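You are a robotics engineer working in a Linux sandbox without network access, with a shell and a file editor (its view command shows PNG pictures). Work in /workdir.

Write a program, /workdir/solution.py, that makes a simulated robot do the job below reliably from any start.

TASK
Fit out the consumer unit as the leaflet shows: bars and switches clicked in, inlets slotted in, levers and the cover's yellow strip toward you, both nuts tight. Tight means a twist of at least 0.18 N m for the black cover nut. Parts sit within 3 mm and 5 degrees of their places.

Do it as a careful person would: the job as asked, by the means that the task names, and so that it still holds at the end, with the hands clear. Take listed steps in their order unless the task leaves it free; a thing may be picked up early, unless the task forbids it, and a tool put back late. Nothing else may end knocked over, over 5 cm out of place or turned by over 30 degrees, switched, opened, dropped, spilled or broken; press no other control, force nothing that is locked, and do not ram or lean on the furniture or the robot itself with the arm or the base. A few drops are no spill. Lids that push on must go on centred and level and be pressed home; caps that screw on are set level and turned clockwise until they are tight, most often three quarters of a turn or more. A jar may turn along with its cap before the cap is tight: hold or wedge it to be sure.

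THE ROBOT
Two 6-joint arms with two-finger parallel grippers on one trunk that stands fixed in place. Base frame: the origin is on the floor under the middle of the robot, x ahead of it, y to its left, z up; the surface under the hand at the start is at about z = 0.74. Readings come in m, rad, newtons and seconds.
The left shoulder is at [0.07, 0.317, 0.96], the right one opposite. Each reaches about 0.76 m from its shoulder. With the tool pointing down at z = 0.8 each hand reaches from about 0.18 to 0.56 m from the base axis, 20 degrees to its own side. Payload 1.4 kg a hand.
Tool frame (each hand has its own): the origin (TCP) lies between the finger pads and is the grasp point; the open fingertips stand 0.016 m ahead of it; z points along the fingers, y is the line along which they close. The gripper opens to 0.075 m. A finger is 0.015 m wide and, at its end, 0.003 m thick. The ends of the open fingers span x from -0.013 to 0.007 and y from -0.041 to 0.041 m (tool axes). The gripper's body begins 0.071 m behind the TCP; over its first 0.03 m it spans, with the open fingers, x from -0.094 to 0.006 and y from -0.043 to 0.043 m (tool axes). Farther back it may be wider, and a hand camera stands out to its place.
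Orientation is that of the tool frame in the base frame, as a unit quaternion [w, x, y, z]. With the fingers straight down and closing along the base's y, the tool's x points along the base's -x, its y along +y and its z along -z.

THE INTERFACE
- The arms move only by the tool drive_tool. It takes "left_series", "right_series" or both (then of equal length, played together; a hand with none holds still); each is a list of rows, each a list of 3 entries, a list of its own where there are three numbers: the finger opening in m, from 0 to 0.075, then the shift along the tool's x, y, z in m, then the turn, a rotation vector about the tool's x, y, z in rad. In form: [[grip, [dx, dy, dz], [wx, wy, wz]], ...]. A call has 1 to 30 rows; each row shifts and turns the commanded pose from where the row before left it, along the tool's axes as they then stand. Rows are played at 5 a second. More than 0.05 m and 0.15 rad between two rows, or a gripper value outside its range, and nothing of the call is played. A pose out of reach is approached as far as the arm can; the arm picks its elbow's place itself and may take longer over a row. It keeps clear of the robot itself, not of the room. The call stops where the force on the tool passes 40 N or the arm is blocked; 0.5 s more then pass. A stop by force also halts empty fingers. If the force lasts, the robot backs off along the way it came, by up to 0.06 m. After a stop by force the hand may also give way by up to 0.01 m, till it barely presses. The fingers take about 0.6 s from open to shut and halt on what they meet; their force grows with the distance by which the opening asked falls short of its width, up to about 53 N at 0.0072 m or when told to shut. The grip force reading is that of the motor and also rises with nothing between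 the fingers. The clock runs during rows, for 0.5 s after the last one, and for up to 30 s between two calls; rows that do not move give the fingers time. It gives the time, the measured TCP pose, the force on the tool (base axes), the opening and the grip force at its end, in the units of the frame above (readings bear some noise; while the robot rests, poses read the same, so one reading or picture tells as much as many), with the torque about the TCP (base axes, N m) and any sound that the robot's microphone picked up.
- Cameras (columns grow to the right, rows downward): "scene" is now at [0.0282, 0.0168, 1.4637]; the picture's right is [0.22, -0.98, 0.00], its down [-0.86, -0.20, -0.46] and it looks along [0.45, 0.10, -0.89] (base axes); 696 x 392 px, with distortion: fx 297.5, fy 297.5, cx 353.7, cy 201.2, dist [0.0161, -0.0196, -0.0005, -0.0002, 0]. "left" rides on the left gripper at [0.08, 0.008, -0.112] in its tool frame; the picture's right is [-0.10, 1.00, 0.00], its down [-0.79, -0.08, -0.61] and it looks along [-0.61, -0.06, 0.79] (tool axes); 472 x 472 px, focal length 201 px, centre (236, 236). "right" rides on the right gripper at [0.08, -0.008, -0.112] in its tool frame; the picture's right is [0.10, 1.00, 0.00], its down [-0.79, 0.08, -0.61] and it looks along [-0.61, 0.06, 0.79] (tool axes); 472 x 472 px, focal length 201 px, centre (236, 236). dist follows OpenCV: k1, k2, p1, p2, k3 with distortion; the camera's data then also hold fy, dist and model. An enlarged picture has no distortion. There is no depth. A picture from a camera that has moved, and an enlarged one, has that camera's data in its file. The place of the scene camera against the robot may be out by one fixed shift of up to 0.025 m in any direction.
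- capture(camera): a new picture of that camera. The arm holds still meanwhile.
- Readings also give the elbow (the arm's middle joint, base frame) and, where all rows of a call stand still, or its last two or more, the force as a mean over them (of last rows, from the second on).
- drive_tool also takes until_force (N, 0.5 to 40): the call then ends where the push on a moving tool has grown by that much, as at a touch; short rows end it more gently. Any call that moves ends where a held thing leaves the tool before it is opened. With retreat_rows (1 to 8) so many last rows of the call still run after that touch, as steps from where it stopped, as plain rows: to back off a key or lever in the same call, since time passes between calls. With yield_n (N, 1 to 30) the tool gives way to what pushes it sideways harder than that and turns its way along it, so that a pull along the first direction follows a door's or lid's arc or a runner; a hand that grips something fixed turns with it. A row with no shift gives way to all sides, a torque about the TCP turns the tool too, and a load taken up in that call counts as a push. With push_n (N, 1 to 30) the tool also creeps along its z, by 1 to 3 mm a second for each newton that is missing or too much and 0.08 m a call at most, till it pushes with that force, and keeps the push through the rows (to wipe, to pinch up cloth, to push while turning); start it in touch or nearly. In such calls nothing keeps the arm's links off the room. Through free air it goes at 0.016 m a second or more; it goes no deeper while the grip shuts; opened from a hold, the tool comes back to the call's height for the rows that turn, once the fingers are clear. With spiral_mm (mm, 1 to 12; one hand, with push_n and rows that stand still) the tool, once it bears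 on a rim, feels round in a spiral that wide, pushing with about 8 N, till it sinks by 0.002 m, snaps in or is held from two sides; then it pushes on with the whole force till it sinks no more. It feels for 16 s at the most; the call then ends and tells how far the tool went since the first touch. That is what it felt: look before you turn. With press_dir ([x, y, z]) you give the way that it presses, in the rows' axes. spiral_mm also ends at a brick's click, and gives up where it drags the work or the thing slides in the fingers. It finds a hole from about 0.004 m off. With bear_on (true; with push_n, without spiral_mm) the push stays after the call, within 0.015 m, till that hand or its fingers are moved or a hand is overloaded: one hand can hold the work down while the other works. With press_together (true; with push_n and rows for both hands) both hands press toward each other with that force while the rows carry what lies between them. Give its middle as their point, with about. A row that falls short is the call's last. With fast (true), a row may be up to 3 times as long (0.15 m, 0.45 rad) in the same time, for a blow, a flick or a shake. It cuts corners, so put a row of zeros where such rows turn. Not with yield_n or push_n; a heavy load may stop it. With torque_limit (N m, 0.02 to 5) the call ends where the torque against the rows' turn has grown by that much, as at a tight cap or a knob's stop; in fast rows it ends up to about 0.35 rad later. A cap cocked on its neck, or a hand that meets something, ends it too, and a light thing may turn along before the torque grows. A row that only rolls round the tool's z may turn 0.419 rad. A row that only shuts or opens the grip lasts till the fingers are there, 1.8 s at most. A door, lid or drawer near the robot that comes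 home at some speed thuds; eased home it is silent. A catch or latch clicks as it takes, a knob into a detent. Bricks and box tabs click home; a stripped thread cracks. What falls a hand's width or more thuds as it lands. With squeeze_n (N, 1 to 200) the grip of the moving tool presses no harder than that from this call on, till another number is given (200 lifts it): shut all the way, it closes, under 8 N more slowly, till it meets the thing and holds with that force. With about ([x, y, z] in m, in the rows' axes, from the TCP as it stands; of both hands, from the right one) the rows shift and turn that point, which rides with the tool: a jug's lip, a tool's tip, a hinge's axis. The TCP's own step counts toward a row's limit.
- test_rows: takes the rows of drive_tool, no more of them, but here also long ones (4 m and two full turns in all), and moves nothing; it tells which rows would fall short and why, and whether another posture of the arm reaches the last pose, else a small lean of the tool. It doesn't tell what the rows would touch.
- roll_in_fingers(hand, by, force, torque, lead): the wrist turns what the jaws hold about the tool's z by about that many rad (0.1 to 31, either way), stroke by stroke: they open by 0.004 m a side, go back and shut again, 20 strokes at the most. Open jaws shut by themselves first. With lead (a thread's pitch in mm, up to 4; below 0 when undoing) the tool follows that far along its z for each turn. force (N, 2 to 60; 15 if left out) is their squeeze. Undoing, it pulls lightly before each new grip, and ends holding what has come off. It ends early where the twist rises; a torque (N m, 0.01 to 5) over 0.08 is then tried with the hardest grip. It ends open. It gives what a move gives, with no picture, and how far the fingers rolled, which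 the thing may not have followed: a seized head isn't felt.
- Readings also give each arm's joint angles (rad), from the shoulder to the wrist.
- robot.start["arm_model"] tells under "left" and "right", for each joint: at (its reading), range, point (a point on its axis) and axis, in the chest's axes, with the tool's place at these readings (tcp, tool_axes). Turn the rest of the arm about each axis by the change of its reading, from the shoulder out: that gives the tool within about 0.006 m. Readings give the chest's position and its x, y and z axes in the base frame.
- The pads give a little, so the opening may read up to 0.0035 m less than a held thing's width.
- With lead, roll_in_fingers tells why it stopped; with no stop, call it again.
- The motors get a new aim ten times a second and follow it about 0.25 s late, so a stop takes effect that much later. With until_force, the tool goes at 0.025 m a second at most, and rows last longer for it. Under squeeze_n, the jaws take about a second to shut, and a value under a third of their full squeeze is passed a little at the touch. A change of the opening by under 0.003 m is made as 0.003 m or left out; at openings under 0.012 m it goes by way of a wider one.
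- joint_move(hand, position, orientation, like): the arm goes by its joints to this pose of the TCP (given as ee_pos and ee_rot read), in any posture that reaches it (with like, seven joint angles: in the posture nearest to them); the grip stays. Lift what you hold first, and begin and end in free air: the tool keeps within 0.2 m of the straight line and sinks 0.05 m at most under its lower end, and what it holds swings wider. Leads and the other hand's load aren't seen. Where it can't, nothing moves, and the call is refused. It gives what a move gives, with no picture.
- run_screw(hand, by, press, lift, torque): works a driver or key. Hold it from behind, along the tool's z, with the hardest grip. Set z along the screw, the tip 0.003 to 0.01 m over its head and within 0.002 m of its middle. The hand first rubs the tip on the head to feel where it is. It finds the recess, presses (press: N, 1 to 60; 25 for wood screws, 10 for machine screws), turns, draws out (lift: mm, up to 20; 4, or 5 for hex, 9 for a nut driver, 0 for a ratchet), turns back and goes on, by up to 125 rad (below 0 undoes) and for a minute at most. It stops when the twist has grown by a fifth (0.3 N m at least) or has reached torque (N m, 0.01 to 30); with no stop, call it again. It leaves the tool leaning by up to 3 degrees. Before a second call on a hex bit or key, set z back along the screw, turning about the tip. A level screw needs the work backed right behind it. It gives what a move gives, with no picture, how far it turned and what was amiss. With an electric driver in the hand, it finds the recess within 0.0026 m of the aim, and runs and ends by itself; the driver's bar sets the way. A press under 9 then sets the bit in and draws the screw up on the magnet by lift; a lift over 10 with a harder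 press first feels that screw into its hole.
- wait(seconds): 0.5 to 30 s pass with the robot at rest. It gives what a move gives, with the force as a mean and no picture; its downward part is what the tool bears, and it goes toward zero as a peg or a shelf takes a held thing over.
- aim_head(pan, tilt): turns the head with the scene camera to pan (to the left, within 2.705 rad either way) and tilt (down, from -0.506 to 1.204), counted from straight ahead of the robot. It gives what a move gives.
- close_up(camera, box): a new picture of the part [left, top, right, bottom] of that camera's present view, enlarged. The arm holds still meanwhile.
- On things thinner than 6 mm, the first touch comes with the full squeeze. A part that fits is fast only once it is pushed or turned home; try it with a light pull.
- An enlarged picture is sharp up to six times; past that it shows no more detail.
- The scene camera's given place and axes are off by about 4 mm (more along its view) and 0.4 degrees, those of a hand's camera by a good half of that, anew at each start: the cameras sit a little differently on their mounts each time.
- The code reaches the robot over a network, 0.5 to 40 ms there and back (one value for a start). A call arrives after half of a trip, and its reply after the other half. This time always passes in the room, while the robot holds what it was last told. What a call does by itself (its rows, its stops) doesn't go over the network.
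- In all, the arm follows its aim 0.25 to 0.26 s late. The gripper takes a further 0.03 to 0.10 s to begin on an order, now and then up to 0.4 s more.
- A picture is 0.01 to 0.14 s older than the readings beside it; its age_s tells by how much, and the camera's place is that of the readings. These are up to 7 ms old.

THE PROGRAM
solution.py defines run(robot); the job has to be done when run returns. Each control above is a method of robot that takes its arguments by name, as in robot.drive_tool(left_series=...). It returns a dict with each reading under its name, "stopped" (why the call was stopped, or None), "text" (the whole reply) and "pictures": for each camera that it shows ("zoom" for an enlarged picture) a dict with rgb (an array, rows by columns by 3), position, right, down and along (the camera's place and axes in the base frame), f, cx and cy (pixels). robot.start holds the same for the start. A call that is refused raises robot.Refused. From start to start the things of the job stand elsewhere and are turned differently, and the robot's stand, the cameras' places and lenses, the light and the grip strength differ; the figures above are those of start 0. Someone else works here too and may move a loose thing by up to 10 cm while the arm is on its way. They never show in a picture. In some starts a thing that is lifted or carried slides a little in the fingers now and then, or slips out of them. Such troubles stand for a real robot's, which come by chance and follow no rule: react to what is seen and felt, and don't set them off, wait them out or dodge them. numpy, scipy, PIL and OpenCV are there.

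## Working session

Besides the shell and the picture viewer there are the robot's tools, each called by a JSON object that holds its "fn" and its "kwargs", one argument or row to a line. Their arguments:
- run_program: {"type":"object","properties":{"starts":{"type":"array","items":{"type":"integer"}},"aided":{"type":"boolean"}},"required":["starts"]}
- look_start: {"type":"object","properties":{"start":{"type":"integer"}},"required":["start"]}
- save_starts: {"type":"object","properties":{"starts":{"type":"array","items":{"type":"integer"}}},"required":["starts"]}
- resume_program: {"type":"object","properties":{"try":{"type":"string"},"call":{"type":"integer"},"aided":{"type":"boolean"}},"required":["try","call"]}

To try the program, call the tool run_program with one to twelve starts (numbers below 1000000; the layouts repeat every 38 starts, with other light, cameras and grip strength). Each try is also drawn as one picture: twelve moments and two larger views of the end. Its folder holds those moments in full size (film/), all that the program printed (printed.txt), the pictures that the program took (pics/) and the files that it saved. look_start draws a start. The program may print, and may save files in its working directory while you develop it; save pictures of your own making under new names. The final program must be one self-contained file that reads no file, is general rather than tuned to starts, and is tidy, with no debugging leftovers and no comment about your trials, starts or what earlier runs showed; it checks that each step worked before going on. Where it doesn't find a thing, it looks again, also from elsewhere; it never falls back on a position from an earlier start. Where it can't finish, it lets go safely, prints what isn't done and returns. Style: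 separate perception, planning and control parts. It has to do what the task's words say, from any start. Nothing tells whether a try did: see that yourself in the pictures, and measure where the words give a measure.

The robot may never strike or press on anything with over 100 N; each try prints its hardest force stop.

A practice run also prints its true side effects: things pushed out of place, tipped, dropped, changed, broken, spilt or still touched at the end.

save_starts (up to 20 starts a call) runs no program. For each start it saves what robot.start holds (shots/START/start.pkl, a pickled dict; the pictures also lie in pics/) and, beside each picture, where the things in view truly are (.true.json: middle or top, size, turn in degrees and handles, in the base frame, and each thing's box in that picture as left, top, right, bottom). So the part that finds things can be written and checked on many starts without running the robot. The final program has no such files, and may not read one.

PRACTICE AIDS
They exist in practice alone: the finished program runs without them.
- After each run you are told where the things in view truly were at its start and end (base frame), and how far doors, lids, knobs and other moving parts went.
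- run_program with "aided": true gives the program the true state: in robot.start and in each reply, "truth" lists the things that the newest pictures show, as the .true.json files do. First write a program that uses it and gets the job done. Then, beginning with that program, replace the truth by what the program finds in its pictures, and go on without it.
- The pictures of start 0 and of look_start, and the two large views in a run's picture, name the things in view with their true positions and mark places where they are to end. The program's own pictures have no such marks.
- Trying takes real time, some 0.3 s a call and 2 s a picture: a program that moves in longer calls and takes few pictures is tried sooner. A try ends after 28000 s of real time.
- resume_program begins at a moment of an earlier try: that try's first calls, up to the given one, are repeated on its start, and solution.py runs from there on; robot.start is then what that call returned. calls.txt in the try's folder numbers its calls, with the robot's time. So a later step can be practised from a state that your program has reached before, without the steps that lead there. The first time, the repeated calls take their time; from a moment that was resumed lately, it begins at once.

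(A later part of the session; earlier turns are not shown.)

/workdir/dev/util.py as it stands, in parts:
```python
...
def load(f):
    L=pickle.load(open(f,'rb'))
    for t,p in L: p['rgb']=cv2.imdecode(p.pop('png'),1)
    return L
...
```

View /tmp/chk/open.png

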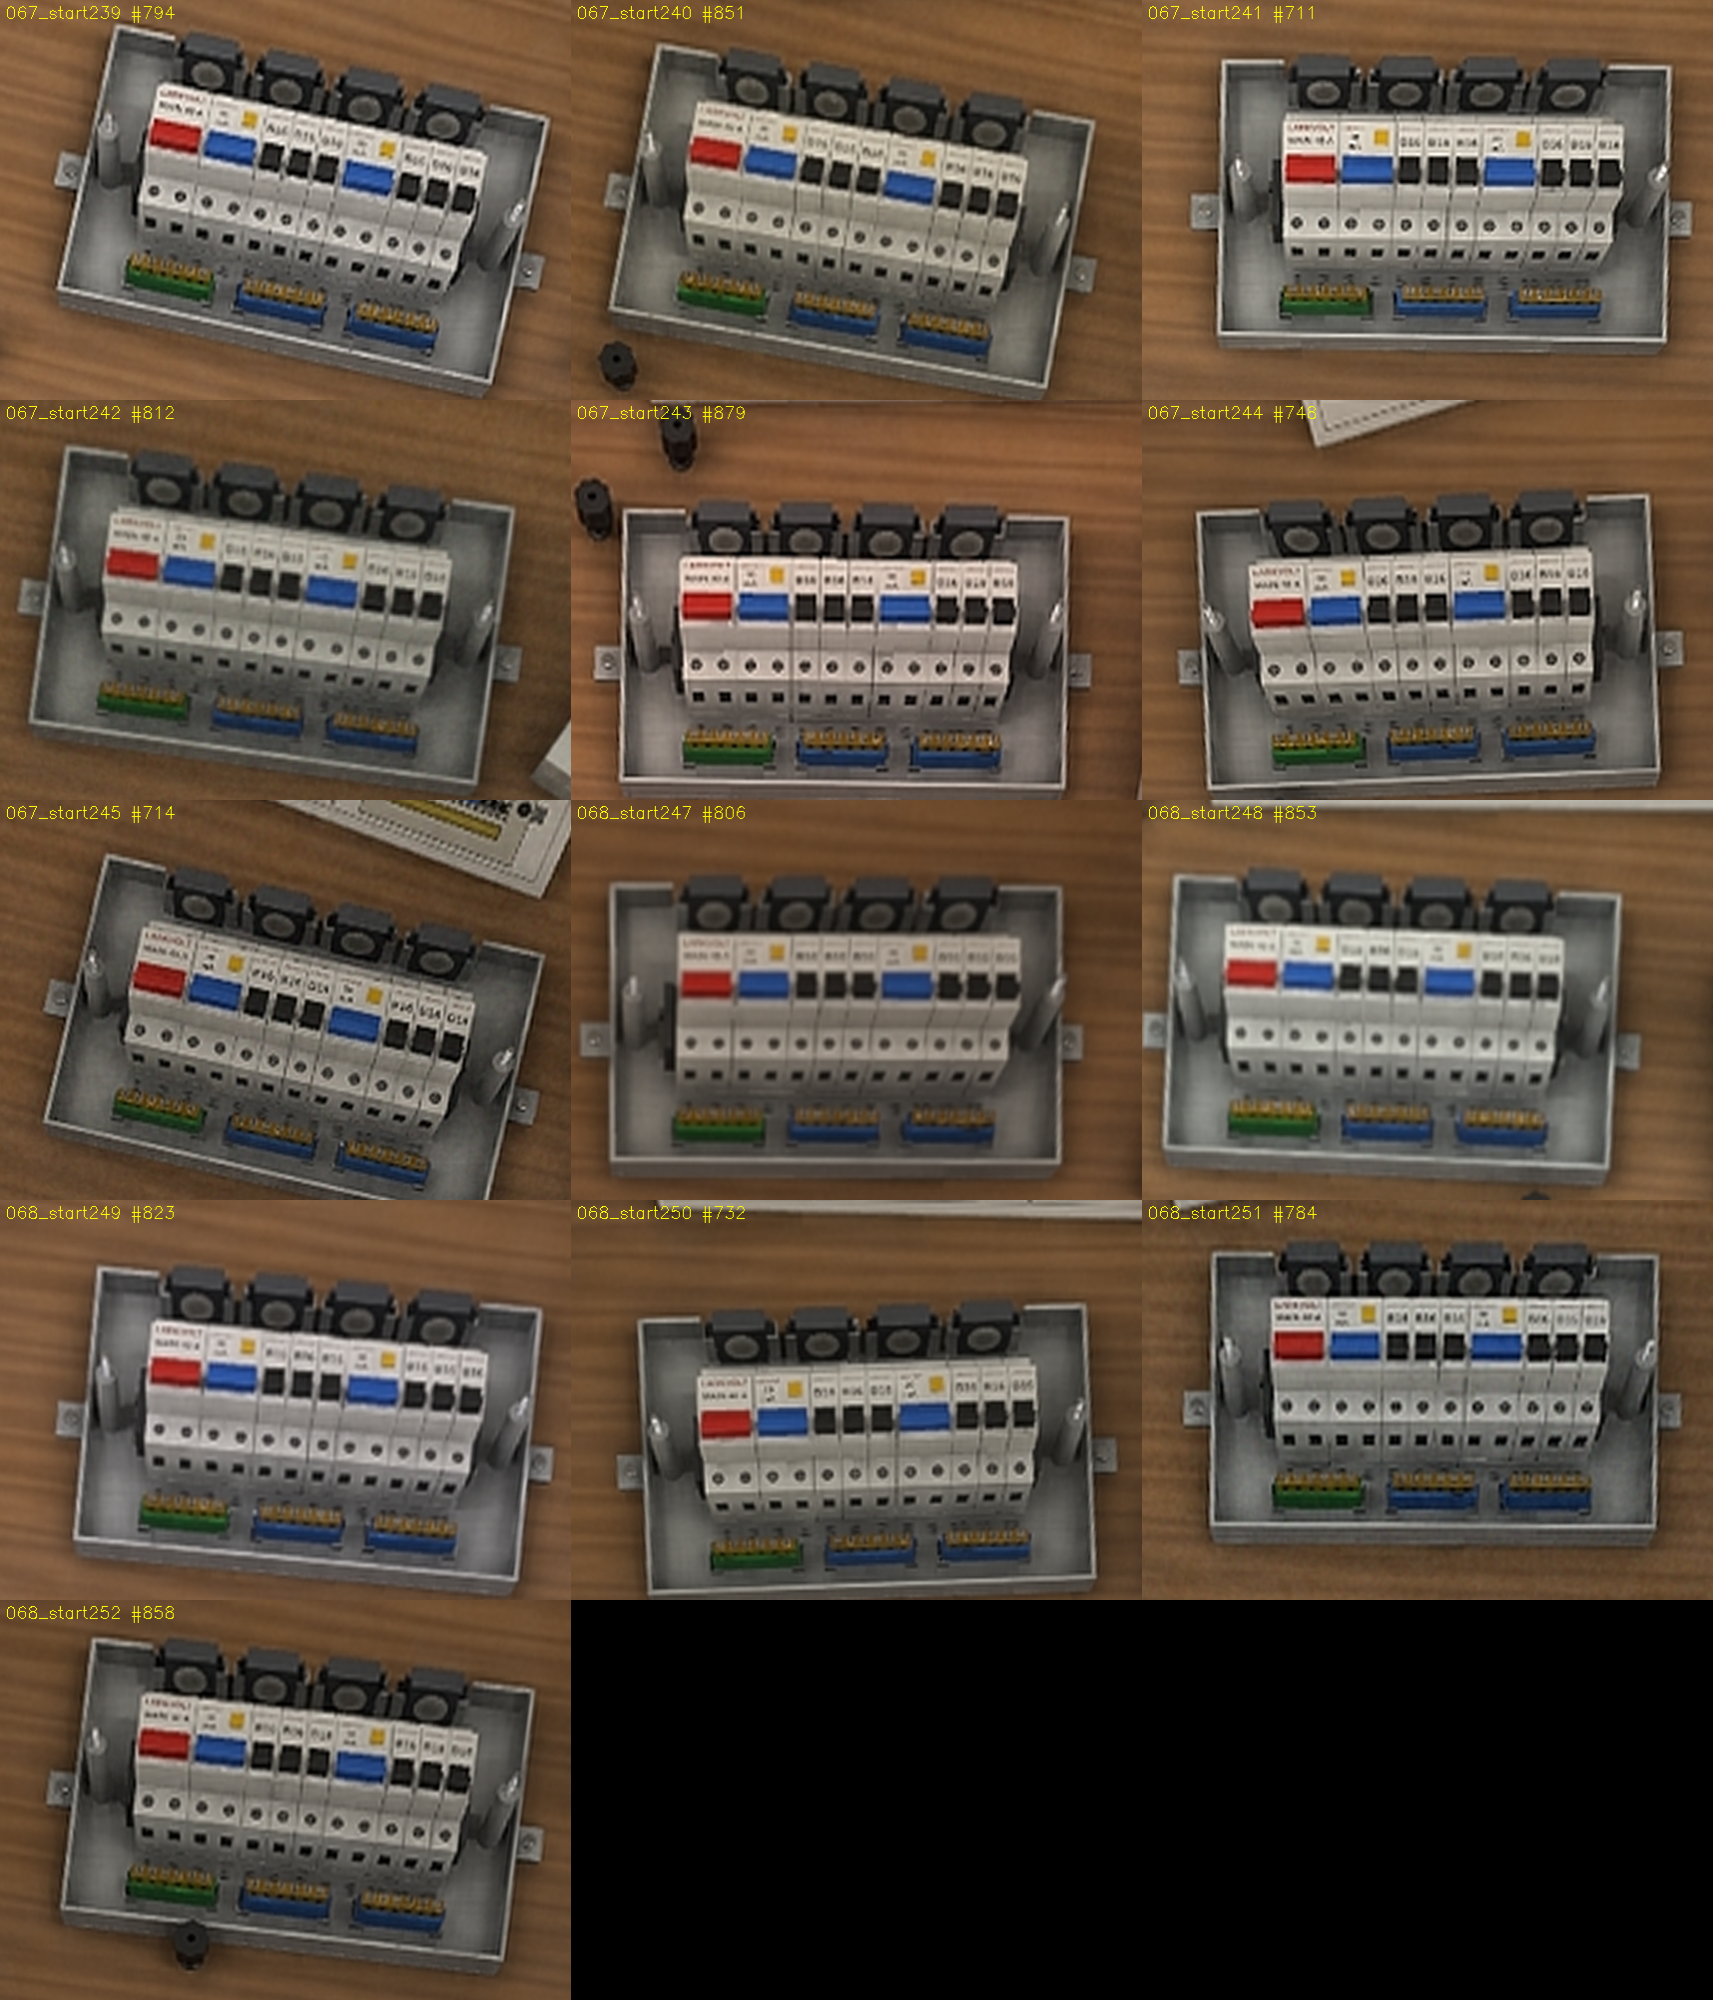

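```bash
cd /workdir/runs && for r in 067_start239 068_start250 068_start251 068_start252; do echo == $r; cat $r/printed.txt | tail -8; ls $r; grep -n "roll_in" $r/calls.txt | tail -8 | cut -c1-220; done; ls /tmp/chk; ls ../dev | head -100
```

```text
== 067_start239
Setback at the main switch (part 8): the leakage switch is no longer where it was.
The consumer unit is fitted out.
calls.txt
film
film.png
pics
printed.txt
solution.py
== 068_start250
The consumer unit is fitted out.
calls.txt
film
film.png
pics
printed.txt
solution.py
== 068_start251
The consumer unit is fitted out.
calls.txt
film
film.png
pics
printed.txt
solution.py
== 068_start252
The consumer unit is fitted out.
calls.txt
film
film.png
pics
printed.txt
solution.py
open.png
_e.py
_v.py
an10.py
an11.py
an12.py
an13.py
an14.py
an15.py
an16.py
an17.py
an18.py
an19.py
an20.py
an21.py
an22.py
an23.py
an24.py
an25.py
an26.py
an27.py
an28.py
an29.py
an30.py
an31.py
an32.py
an33.py
an34.py
an35.py
an36.py
an37.py
an38.py
an39.py
an4.py
an40.py
an41.py
an42.py
an43.py
an44.py
an45.py
an5.py
an6.py
an7.py
an8.py
an9.py
build.sh
cal1.py
cal2.py
cal3.py
cal4.py
cal5.py
devlib.py
ed.py
exp1.py
exp10.py
exp11.py
exp12.py
exp13.py
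exp2.py
exp20.py
exp21.py
exp22.py
exp23.py
exp24.py
exp25.py
exp3.py
exp4.py
exp5.py
exp6.py
exp7.py
exp8.py
exp9.py
explib.py
f1.py
far.py
final.py
final_v1.py
final_v2.py
final_v3.py
fitmodel.py
fm1.py
fm2.py
fm3.py
fm4.py
lg.sh
mkworlds.py
mont.py
mv.sh
nt.sh
off.py
open_unit.py
p1.py
p2.py
p3.py
p4.py
par.json
part.sh
pmodels.py
res.sh
sc1.py
sc2.py
```

```bash
cd /workdir/runs && cat 068_start246/printed.txt | cut -c1-250 | head -40; grep -n "left the tool" 068_start246/calls.txt | cut -c1-400; wc -l 068_start246/calls.txt
```

```text
Setback at the neutral bar (part 2): the nut is no longer where it was.
Setback at the main switch (part 8): the main switch does not click in.
Setback at the breaker (part 12): the right arm fell short: stopped in row 11 (right hand): the held thing left the tool; the commanded pose is now the measured one.
Setback at the breaker (part 16): no breaker is within reach.
Setback at the breaker (part 16): no breaker is within reach.
Setback at the breaker (part 16): no breaker is within reach.
Setback at the breaker (part 16): no breaker is within reach.
Setback at the breaker (part 16): no breaker is within reach.
Setback at the breaker (part 16): no breaker is within reach.
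Setback at the breaker (part 16): no breaker is within reach.
Setback at the breaker (part 16): no breaker is within reach.
Setback at the breaker (part 16): no breaker is within reach.
Setback at the breaker (part 16): no breaker is within reach.
Setback at the breaker (part 16): no breaker is within reach.
Setback at the breaker (part 16): no breaker is within reach.
Setback at the breaker (part 16): no breaker is within reach.
Setback at the breaker (part 16): no breaker is within reach.
Setback at the breaker (part 16): no breaker is within reach.
Setback at the breaker (part 16): no breaker is within reach.
Setback at the breaker (part 16): no breaker is within reach.
Setback at the breaker (part 16): no breaker is within reach.
Stopping: no breaker is within reach.
Not done: breaker (part 16), cover (part 17), nut (part 18), nut (part 19).
1818 068_start246/calls.txt
```

```bash
cd /workdir/runs && tail -60 068_start250/calls.txt | cut -c1-200; ls 068_start250/pics | sort -n | tail -20
```

```text
891 1534.2 s drive_tool
892 1540.8 s drive_tool
893 1541.8 s drive_tool
894 1541.8 s close_up
895 1543.2 s drive_tool
896 1550.2 s drive_tool
897 1551.1 s drive_tool
898 1552.0 s drive_tool
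899 1558.6 s drive_tool
900 1559.5 s drive_tool
901 1559.5 s close_up
902 1561.0 s drive_tool
903 1567.6 s drive_tool
904 1568.5 s drive_tool
905 1569.9 s drive_tool
906 1576.6 s drive_tool
907 1577.5 s drive_tool
908 1577.5 s close_up
909 1578.9 s drive_tool
910 1585.5 s drive_tool
911 1586.4 s drive_tool
912 1587.8 s drive_tool
913 1594.3 s drive_tool
914 1595.3 s drive_tool
915 1595.3 s close_up
916 1596.7 s drive_tool
917 1603.3 s drive_tool
918 1604.2 s drive_tool
919 1606.0 s drive_tool
920 1612.5 s drive_tool
921 1613.5 s drive_tool
922 1613.5 s close_up
923 1614.9 s drive_tool
924 1622.3 s drive_tool
925 1623.2 s drive_tool
926 1624.6 s drive_tool
927 1631.2 s drive_tool
928 1632.1 s drive_tool
929 1632.1 s close_up
930 1633.5 s drive_tool
931 1639.8 s drive_tool
932 1640.8 s drive_tool
933 1644.9 s drive_tool
934 1645.0 s close_up
935 1646.3 s drive_tool
936 1651.6 s drive_tool
937 1652.6 s drive_tool
938 1656.7 s drive_tool
939 1656.8 s close_up
940 1658.3 s drive_tool
941 1668.3 s drive_tool
942 1669.3 s drive_tool
943 1670.0 s drive_tool
944 1676.6 s drive_tool
945 1677.5 s drive_tool
946 1677.5 s close_up
947 1680.1 s drive_tool
948 1680.9 s joint_move
949 1687.5 s drive_tool
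950 1689.9 s drive_tool
946_zoom.json
946_zoom.png
954_zoom.json
954_zoom.png
961_zoom.json
961_zoom.png
968_zoom.json
968_zoom.png
975_zoom.json
975_zoom.png
982_zoom.json
982_zoom.png
990_zoom.json
990_zoom.png
995_zoom.json
995_zoom.png
1000_zoom.json
1000_zoom.png
1007_zoom.json
1007_zoom.png
```

```bash
cd /workdir && grep -n "^class \|^def \|^# " solution.py | head -150
```

```text
17:# ======================================================================================
18:# Geometry and arm kinematics
19:# ======================================================================================
29:def unit(v):
34:def rot(vector):
38:def rotvec(matrix):
42:def pose(position=(0, 0, 0), rotation=np.eye(3)):
49:def inv(T):
54:def apply(T, points):
58:def apply_each(poses, points):
62:def shifted(T, shift):
67:def raised(T, height):
71:def turned(T, vector, about=None):
78:def between(A, B, fractions):
85:def gap(A, B):
91:def lever(offset):
96:def wrap(angle):
100:class Kinematics:
195:# ======================================================================================
196:# Models: every thing is a union of coloured convex solids
197:# ======================================================================================
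204:class Solid:
231:def rect(x, y, z):
237:def box(x, y, z, colour, sharp=True):
241:def cylinder(x, y, radius, z, colour, sharp=True, sides=14):
248:class Shape:
291:class Body:
312:# Places in the unit's frame (mm): x runs along the rail to the right, y away from the robot.
320:def switch_shape(modules, colour):
336:def bar_shape(colour):
344:def inlet_shape():
349:def nut_shape():
354:def cover_shape():
366:def pocket(x, y, half_x, half_y, cheek, top, wall, lead):
380:def unit_shape():
397:def finger_shape(side):
420:def same_poses(kind, T):
426:def resting(kind, up, x=0.0, y=0.0, yaw=0.0):
434:# ======================================================================================
435:# Perception: fitting the models' edges to pictures
436:# ======================================================================================
438:# Brightness and two colour differences, from relative changes of red, green and blue.
445:def classify(colours):
452:def colour_table(rgb):
463:class Picture:
510:def camera_pose(data):
515:def sample(image, pixels):
521:class Scenery:
564:class Outline:
635:class Freedom:
658:def sliding(body, shift, turn):
663:def tumbling(body):
668:def gripped(body, tool, picture):
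675:class Fit:
718:# ======================================================================================
719:# Perception: finding things on the table
720:# ======================================================================================
729:def stitched(tiles):
744:def coloured_like(picture, body, others, count=900):
758:def interfere(a, b):
767:def is_new(picture, body, others):
775:def near(body, others, margin=0.02):
780:def refit(pictures, body, others, starts, freedom, turn_price=0):
794:def refit_resting(picture, body, others):
800:def refit_held(picture, body, others, tool):
809:def refit_tumbled(pictures, body, others):
819:def both_ways(T):
823:def lever_contrast(picture, body, others):
834:def read_side(picture, body, others):
845:def side_as_due(picture, body, others):
852:def sort_wide_switches(bodies):
859:class Finder:
1020:def find_fallen(pictures, lost, known):
1049:def find_trunk(picture):
1063:def survey(picture, kinds):
1082:# ======================================================================================
1083:# Perception: where a hand truly is
1084:# ======================================================================================
1087:class ArmModel:
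1196:def align_roughly(picture, freedom, world, carried):
1218:class World:
1331:# ======================================================================================
1332:# Planning: grasps, set-downs and ways
1333:# ======================================================================================
1340:def mirrored(*points):
1344:def pinches(kind):
1369:def pulls(kind):
1379:class Grasps:
1406:def gripper_spheres():
1425:def gripper_points(T, opening):
1430:def hand_points(kinematics, T, opening):
1436:def arm_spheres(model, q, opening):
1445:def room_to_itself(kinematics, q, opening, load=np.zeros((0, 3))):
1456:def slack(centres, radii, bodies, far=0.03):
1471:def skewed(tools, angle):
1477:def opening_for(width, skew=0):
1481:# A pose of a thing along its way. With a skew, the fingers come at an angle and turn the thing as they shut.
1486:class Planner:
1761:class Router:
1853:# ======================================================================================
1854:# Control: one arm
1855:# ======================================================================================
1858:class Trouble(Exception):
1862:class Lag:
1899:class Arm:
2120:class Head:
2141:# ======================================================================================
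2142:# Control: the job
2143:# ======================================================================================
2148:def leaflet_steps():
2163:class Job:
2721:def run(robot):
```

```bash
mkdir -p /tmp/chk && cat > /workdir/dev/nutpics.py <<'EOF'
# last hand-camera zoom of each tightening series
import sys,glob,json,cv2,numpy as np
out=[]
for run in sys.argv[1:]:
    n=lambda f:int(f.split('/')[-1].split('_')[0])
    fs=sorted(glob.glob('/workdir/runs/%s/pics/*_zoom.json'%run),key=n)
    ds=[(f,json.load(open(f))) for f in fs]
    ds=[(f,d) for f,d in ds if d['position'][2]<1.35]
    groups=[]
    for f,d in ds:
        p=np.array(d['position'])
        if groups and np.linalg.norm(p-np.array(groups[-1][-1][1]['position']))<0.03 and n(f)-n(groups[-1][-1][0])<12: groups[-1].append((f,d))
        else: groups.append([(f,d)])
    groups=[g for g in groups if len(g)>=5 and n(g[-1][0])-n(g[0][0])>25][-2:]
    for g in groups:
        im=cv2.resize(cv2.imread(g[-1][0][:-4]+'png'),(420,420))
        cv2.putText(im,'%s #%d (%d)'%(run,n(g[-1][0]),len(g)),(5,18),0,.55,(0,255,255),1); out.append(im)
while len(out)%4: out.append(0*out[0])
cv2.imwrite('/tmp/chk/nuts.png',np.vstack([np.hstack(out[k:k+4]) for k in range(0,len(out),4)]))
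EOF
cd /workdir/runs && python3 ../dev/nutpics.py 067_start239 068_start250 068_start251 068_start252
```

```text
(no output)
```

View /tmp/chk/nuts.png

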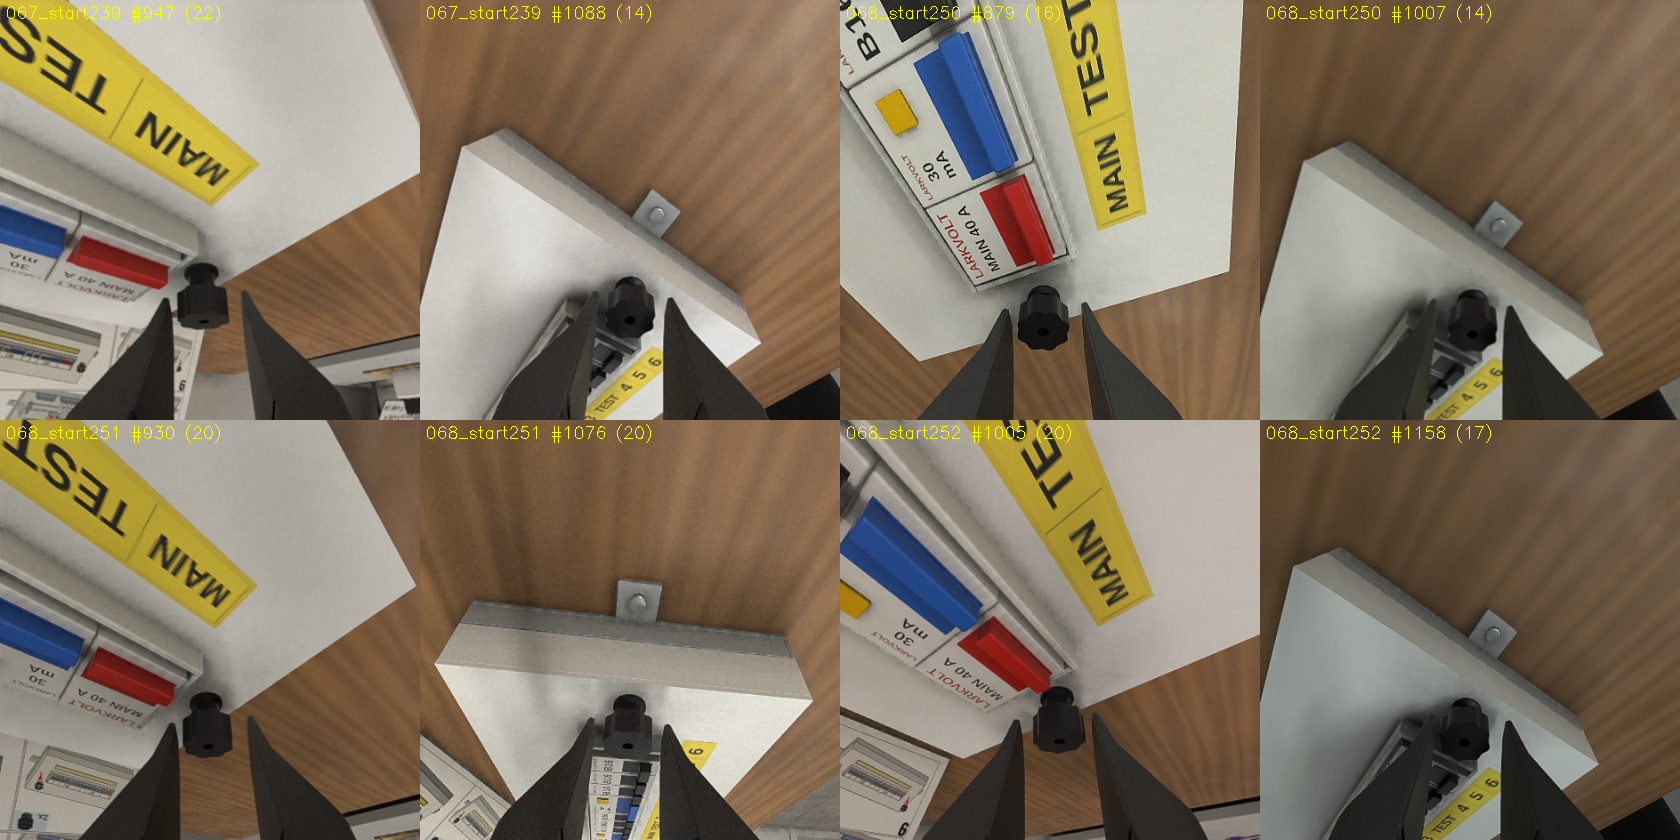

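```bash
cd /workdir && sed -n 1761,1852p solution.py
```

```text
class Router:
    """Finds a way through free air for one arm and what it holds."""
    MARGIN = 0.025
    SLIDE = 0.012  # how far a held thing may slide down in the fingers
    ALL_OVER = (-1.1, -0.3, -0.9, -0.3, -0.9, -1.9), (1.1, 1.1, 1, 1.45, 0.9, 1.9)  # bounds of postures to look from
    STRETCHED = (-0.6, 0.6, -1.13, 0.3, -0.5, -1.9), (0.6, 1.3, -0.6, 1.45, 0.5, 1.9)

    def __init__(self, world, model, opening, load):
        self.bodies, self.model, self.opening = world.others(None), model, opening
        self.load = load  # points on the held thing, in the tool's frame
        self.low, self.high = model.kinematics.low + 0.04, model.kinematics.high - 0.04
        self.low[1:3] = -0.6, -1.22

    def _spheres(self, q):
        centres, radii = arm_spheres(self.model, q, np.full(len(q), self.opening))
        load = apply_each(self.model.rough_chain(q)[2], self.load)
        return np.concatenate([centres, load], 1), np.r_[radii, np.zeros(len(self.load))]

    def _lifted(self, q, height):
        """A posture above this one with nothing lower than the height, leaning outward if need be."""
        centres, radii = self._spheres(q[None])
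        rise = max(TABLE_Z + height - (centres[0, :, 2] - radii).min(), 0)
        T = shifted(self.model.rough_chain(q)[2], rise * EZ)
        out = np.array([np.cos(q[0]), np.sin(q[0]), 0])
        options = [shifted(turned(T, lean * np.cross(out, EZ)), -0.04 * lean * out) for lean in np.arange(0, 1, 0.04)]
        joints, room = self.model.rough_joints(np.array(options))
        return np.clip(joints[np.minimum(room, 0.06).argmax()], self.low, self.high)

    def _lack(self, centres, radii, need):
        """By how much moving spheres lack room; near the ends they need no more than they have there."""
        room = np.minimum(slack(centres, radii, self.bodies, need).min(1), (centres[..., 2] - radii).min(1) - TABLE_Z)
        for end in (0, -1):
            away = np.linalg.norm(centres - centres[end], axis=2).min(1)
            need = np.minimum(need, room[end] - 3 * MM + 0.3 * np.maximum(away - 0.03, 0))
        return np.maximum(need - room, 0).sum()

    def _judge(self, corners):
        """The way through these corners, rounded off, and by how much it lacks room."""
        way = np.vstack([np.linspace(a, b, 3 + int(np.abs(b - a) @ (14, 14, 12, 7, 6, 4)), endpoint=False)
                         for a, b in zip(corners, corners[1:])] + [corners[-1]])
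        way[1:-1] = (way[:-2] + 4 * way[1:-1] + way[2:]) / 6
        centres, radii = self._spheres(way)
        own = room_to_itself(self.model.kinematics, way, np.full(len(way), self.opening), self.load)
        lack = self._lack(centres, radii, self.MARGIN) + np.maximum(min(own[0], own[-1], 0) - own, 0).sum()
        if len(self.load):
            lack += self._lack(centres[:, radii == 0] - self.SLIDE * EZ, radii[radii == 0], self.MARGIN - self.SLIDE)
        return way, lack

    def _low_way(self, start, goal):
        """A way on which the held thing goes straight and no higher than it has to; or None."""
        T = self.model.rough_chain(np.linspace(start, goal, 9))[2]
        T[:, :3, 3] = np.linspace(T[0, :3, 3], T[-1, :3, 3], 9)
        for rise in np.arange(0, 0.061, 0.015):
            q, room = self.model.rough_joints(raised(T, rise))
            way, lack = self._judge(np.vstack([start, q, goal]))
            if lack < 2 * MM and room.min() > 0.05 and np.abs(np.diff(q, axis=0)).max() < 0.8:
                return way
        return None

    def way(self, start, goal):
        """Joint angles from start to goal, or None."""
        if len(self.load) and (way := self._low_way(start, goal)) is not None:
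            return way
        best, least = None, np.inf
        for count in range(250):
            if count < 3:
                corners = np.array([start] + [self._lifted(q, 0.115 + 0.04 * count) for q in (start, goal)] + [goal])
                corners = np.insert(corners, 2, corners[1:3].mean(0), 0)
            else:
                corners = best.copy()
                k = RANDOM.integers(1, 4)
                corners[k] = np.clip(corners[k] + RANDOM.normal(0, RANDOM.choice((0.05, 0.15, 0.4)), 6), self.low, self.high)
            way, lack = self._judge(corners)
            if lack < 2 * MM:
                return way
            if lack < least:
                best, least = corners, lack
        return None

    def viewpoints(self, mount, points, bounds, count=240):
        """Random postures, high enough for an arm that is badly known, and how well each shows each point."""
        q = RANDOM.uniform(*bounds, (25 * count, 6))
        T = self.model.rough_chain(q)[2]
        q = q[(T[:, 2, 2] < -0.6) & (np.abs(T[:, 2, 3] - 0.93) < 0.05)][:count]
        centres, radii = self._spheres(q)
        q = q[((centres[..., 2] - radii).min(1) > TABLE_Z + 0.125) & (slack(centres, radii, self.bodies, 0.07).min(1) > 0.06)]
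        cameras = self.model.rough_chain(q)[2] @ mount
        x, y, z = np.moveaxis((points - cameras[:, None, :3, 3]) @ cameras[:, :3, :3], 2, 0)
        off_centre = np.maximum(np.abs(x / z) / 0.8, np.abs(y / z + 0.45) / 0.55)
        return q, np.maximum(1 - off_centre, 0) * (z > 0) * (z < 0.42)
```

```bash
cd /workdir/runs/068_start246 && python3 - <<'EOF'
import glob,json,numpy as np
n=lambda f:int(f.split('/')[-1].split('_')[0])
fs=sorted(glob.glob('pics/*.json'),key=n)
prev=None
for f in fs:
    if not 480<n(f)<720: continue
    d=json.load(open(f)); p=np.round(d['position'],3)
    scene=p[2]>1.35
    if scene and prev: continue
    prev=scene
    print(f.split('/')[-1][:-5], 'SCENE' if scene else p, end=' | ')
EOF
```

```text
484_zoom SCENE | 499_zoom [0.571 0.17  0.892] | 500_zoom SCENE | 503_zoom [0.571 0.174 0.831] | 506_zoom [0.571 0.175 0.892] | 508_zoom [0.573 0.168 0.892] | 510_zoom [0.573 0.173 0.867] | 515_zoom [0.571 0.173 0.83 ] | 526_zoom [0.571 0.177 0.846] | 531_zoom [0.571 0.177 0.831] | 539_zoom [0.572 0.177 0.892] | 541_zoom [0.479 0.415 0.904] | 542_zoom SCENE | 545_zoom [0.477 0.417 0.838] | 549_zoom [0.478 0.414 0.898] | 552_zoom [ 0.305 -0.143  0.903] | 553_zoom SCENE | 558_zoom [ 0.307 -0.142  0.9  ] | 564_zoom [0.27  0.079 0.831] | 565_zoom SCENE | 568_zoom [0.268 0.078 0.771] | 572_zoom [0.272 0.076 0.832] | 574_zoom [ 0.545 -0.043  1.012] | 576_zoom [ 0.542 -0.034  0.987] | 580_zoom [ 0.54  -0.03   0.953] | 583_zoom [ 0.54  -0.031  1.017] | 585_zoom [ 0.48  -0.083  0.914] | 594_zoom [0.435 0.006 0.91 ] | 595_zoom SCENE | 598_zoom [0.435 0.008 0.848] | 601_zoom [0.435 0.007 0.91 ] | 603_zoom [ 0.603 -0.18   0.917] | 606_zoom [ 0.604 -0.174  0.896] | 611_zoom [ 0.604 -0.171  0.862] | 613_zoom [ 0.605 -0.174  0.876] | 618_zoom [ 0.604 -0.172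  0.859] | 621_zoom [ 0.606 -0.171  0.918] | 623_zoom [ 0.483 -0.112  0.913] | 637_zoom [0.456 0.141 0.95 ] | 638_zoom SCENE | 641_zoom [0.455 0.144 0.893] | 644_zoom [0.456 0.145 0.951] | 646_zoom [0.332 0.071 0.956] | 647_zoom SCENE | 652_zoom [0.333 0.073 0.959] | 658_zoom [ 0.442 -0.03   0.988] | 659_zoom SCENE | 663_zoom [ 0.442 -0.033  0.931] | 667_zoom [ 0.444 -0.035  0.988] | 670_zoom [ 0.548 -0.034  1.007] | 672_zoom [ 0.545 -0.03   0.981] | 676_zoom [ 0.544 -0.027  0.946] | 679_zoom [ 0.543 -0.027  1.007] | 681_zoom [ 0.489 -0.128  0.915] | 694_zoom [0.505 0.236 0.94 ] | 695_zoom SCENE | 698_zoom [0.505 0.234 0.882] | 702_zoom [0.506 0.238 0.942] | 704_zoom [0.326 0.076 0.946] | 705_zoom SCENE | 710_zoom [0.325 0.078 0.943] | 716_zoom [ 0.443 -0.032  0.99 ] | 717_zoom SCENE | 
```

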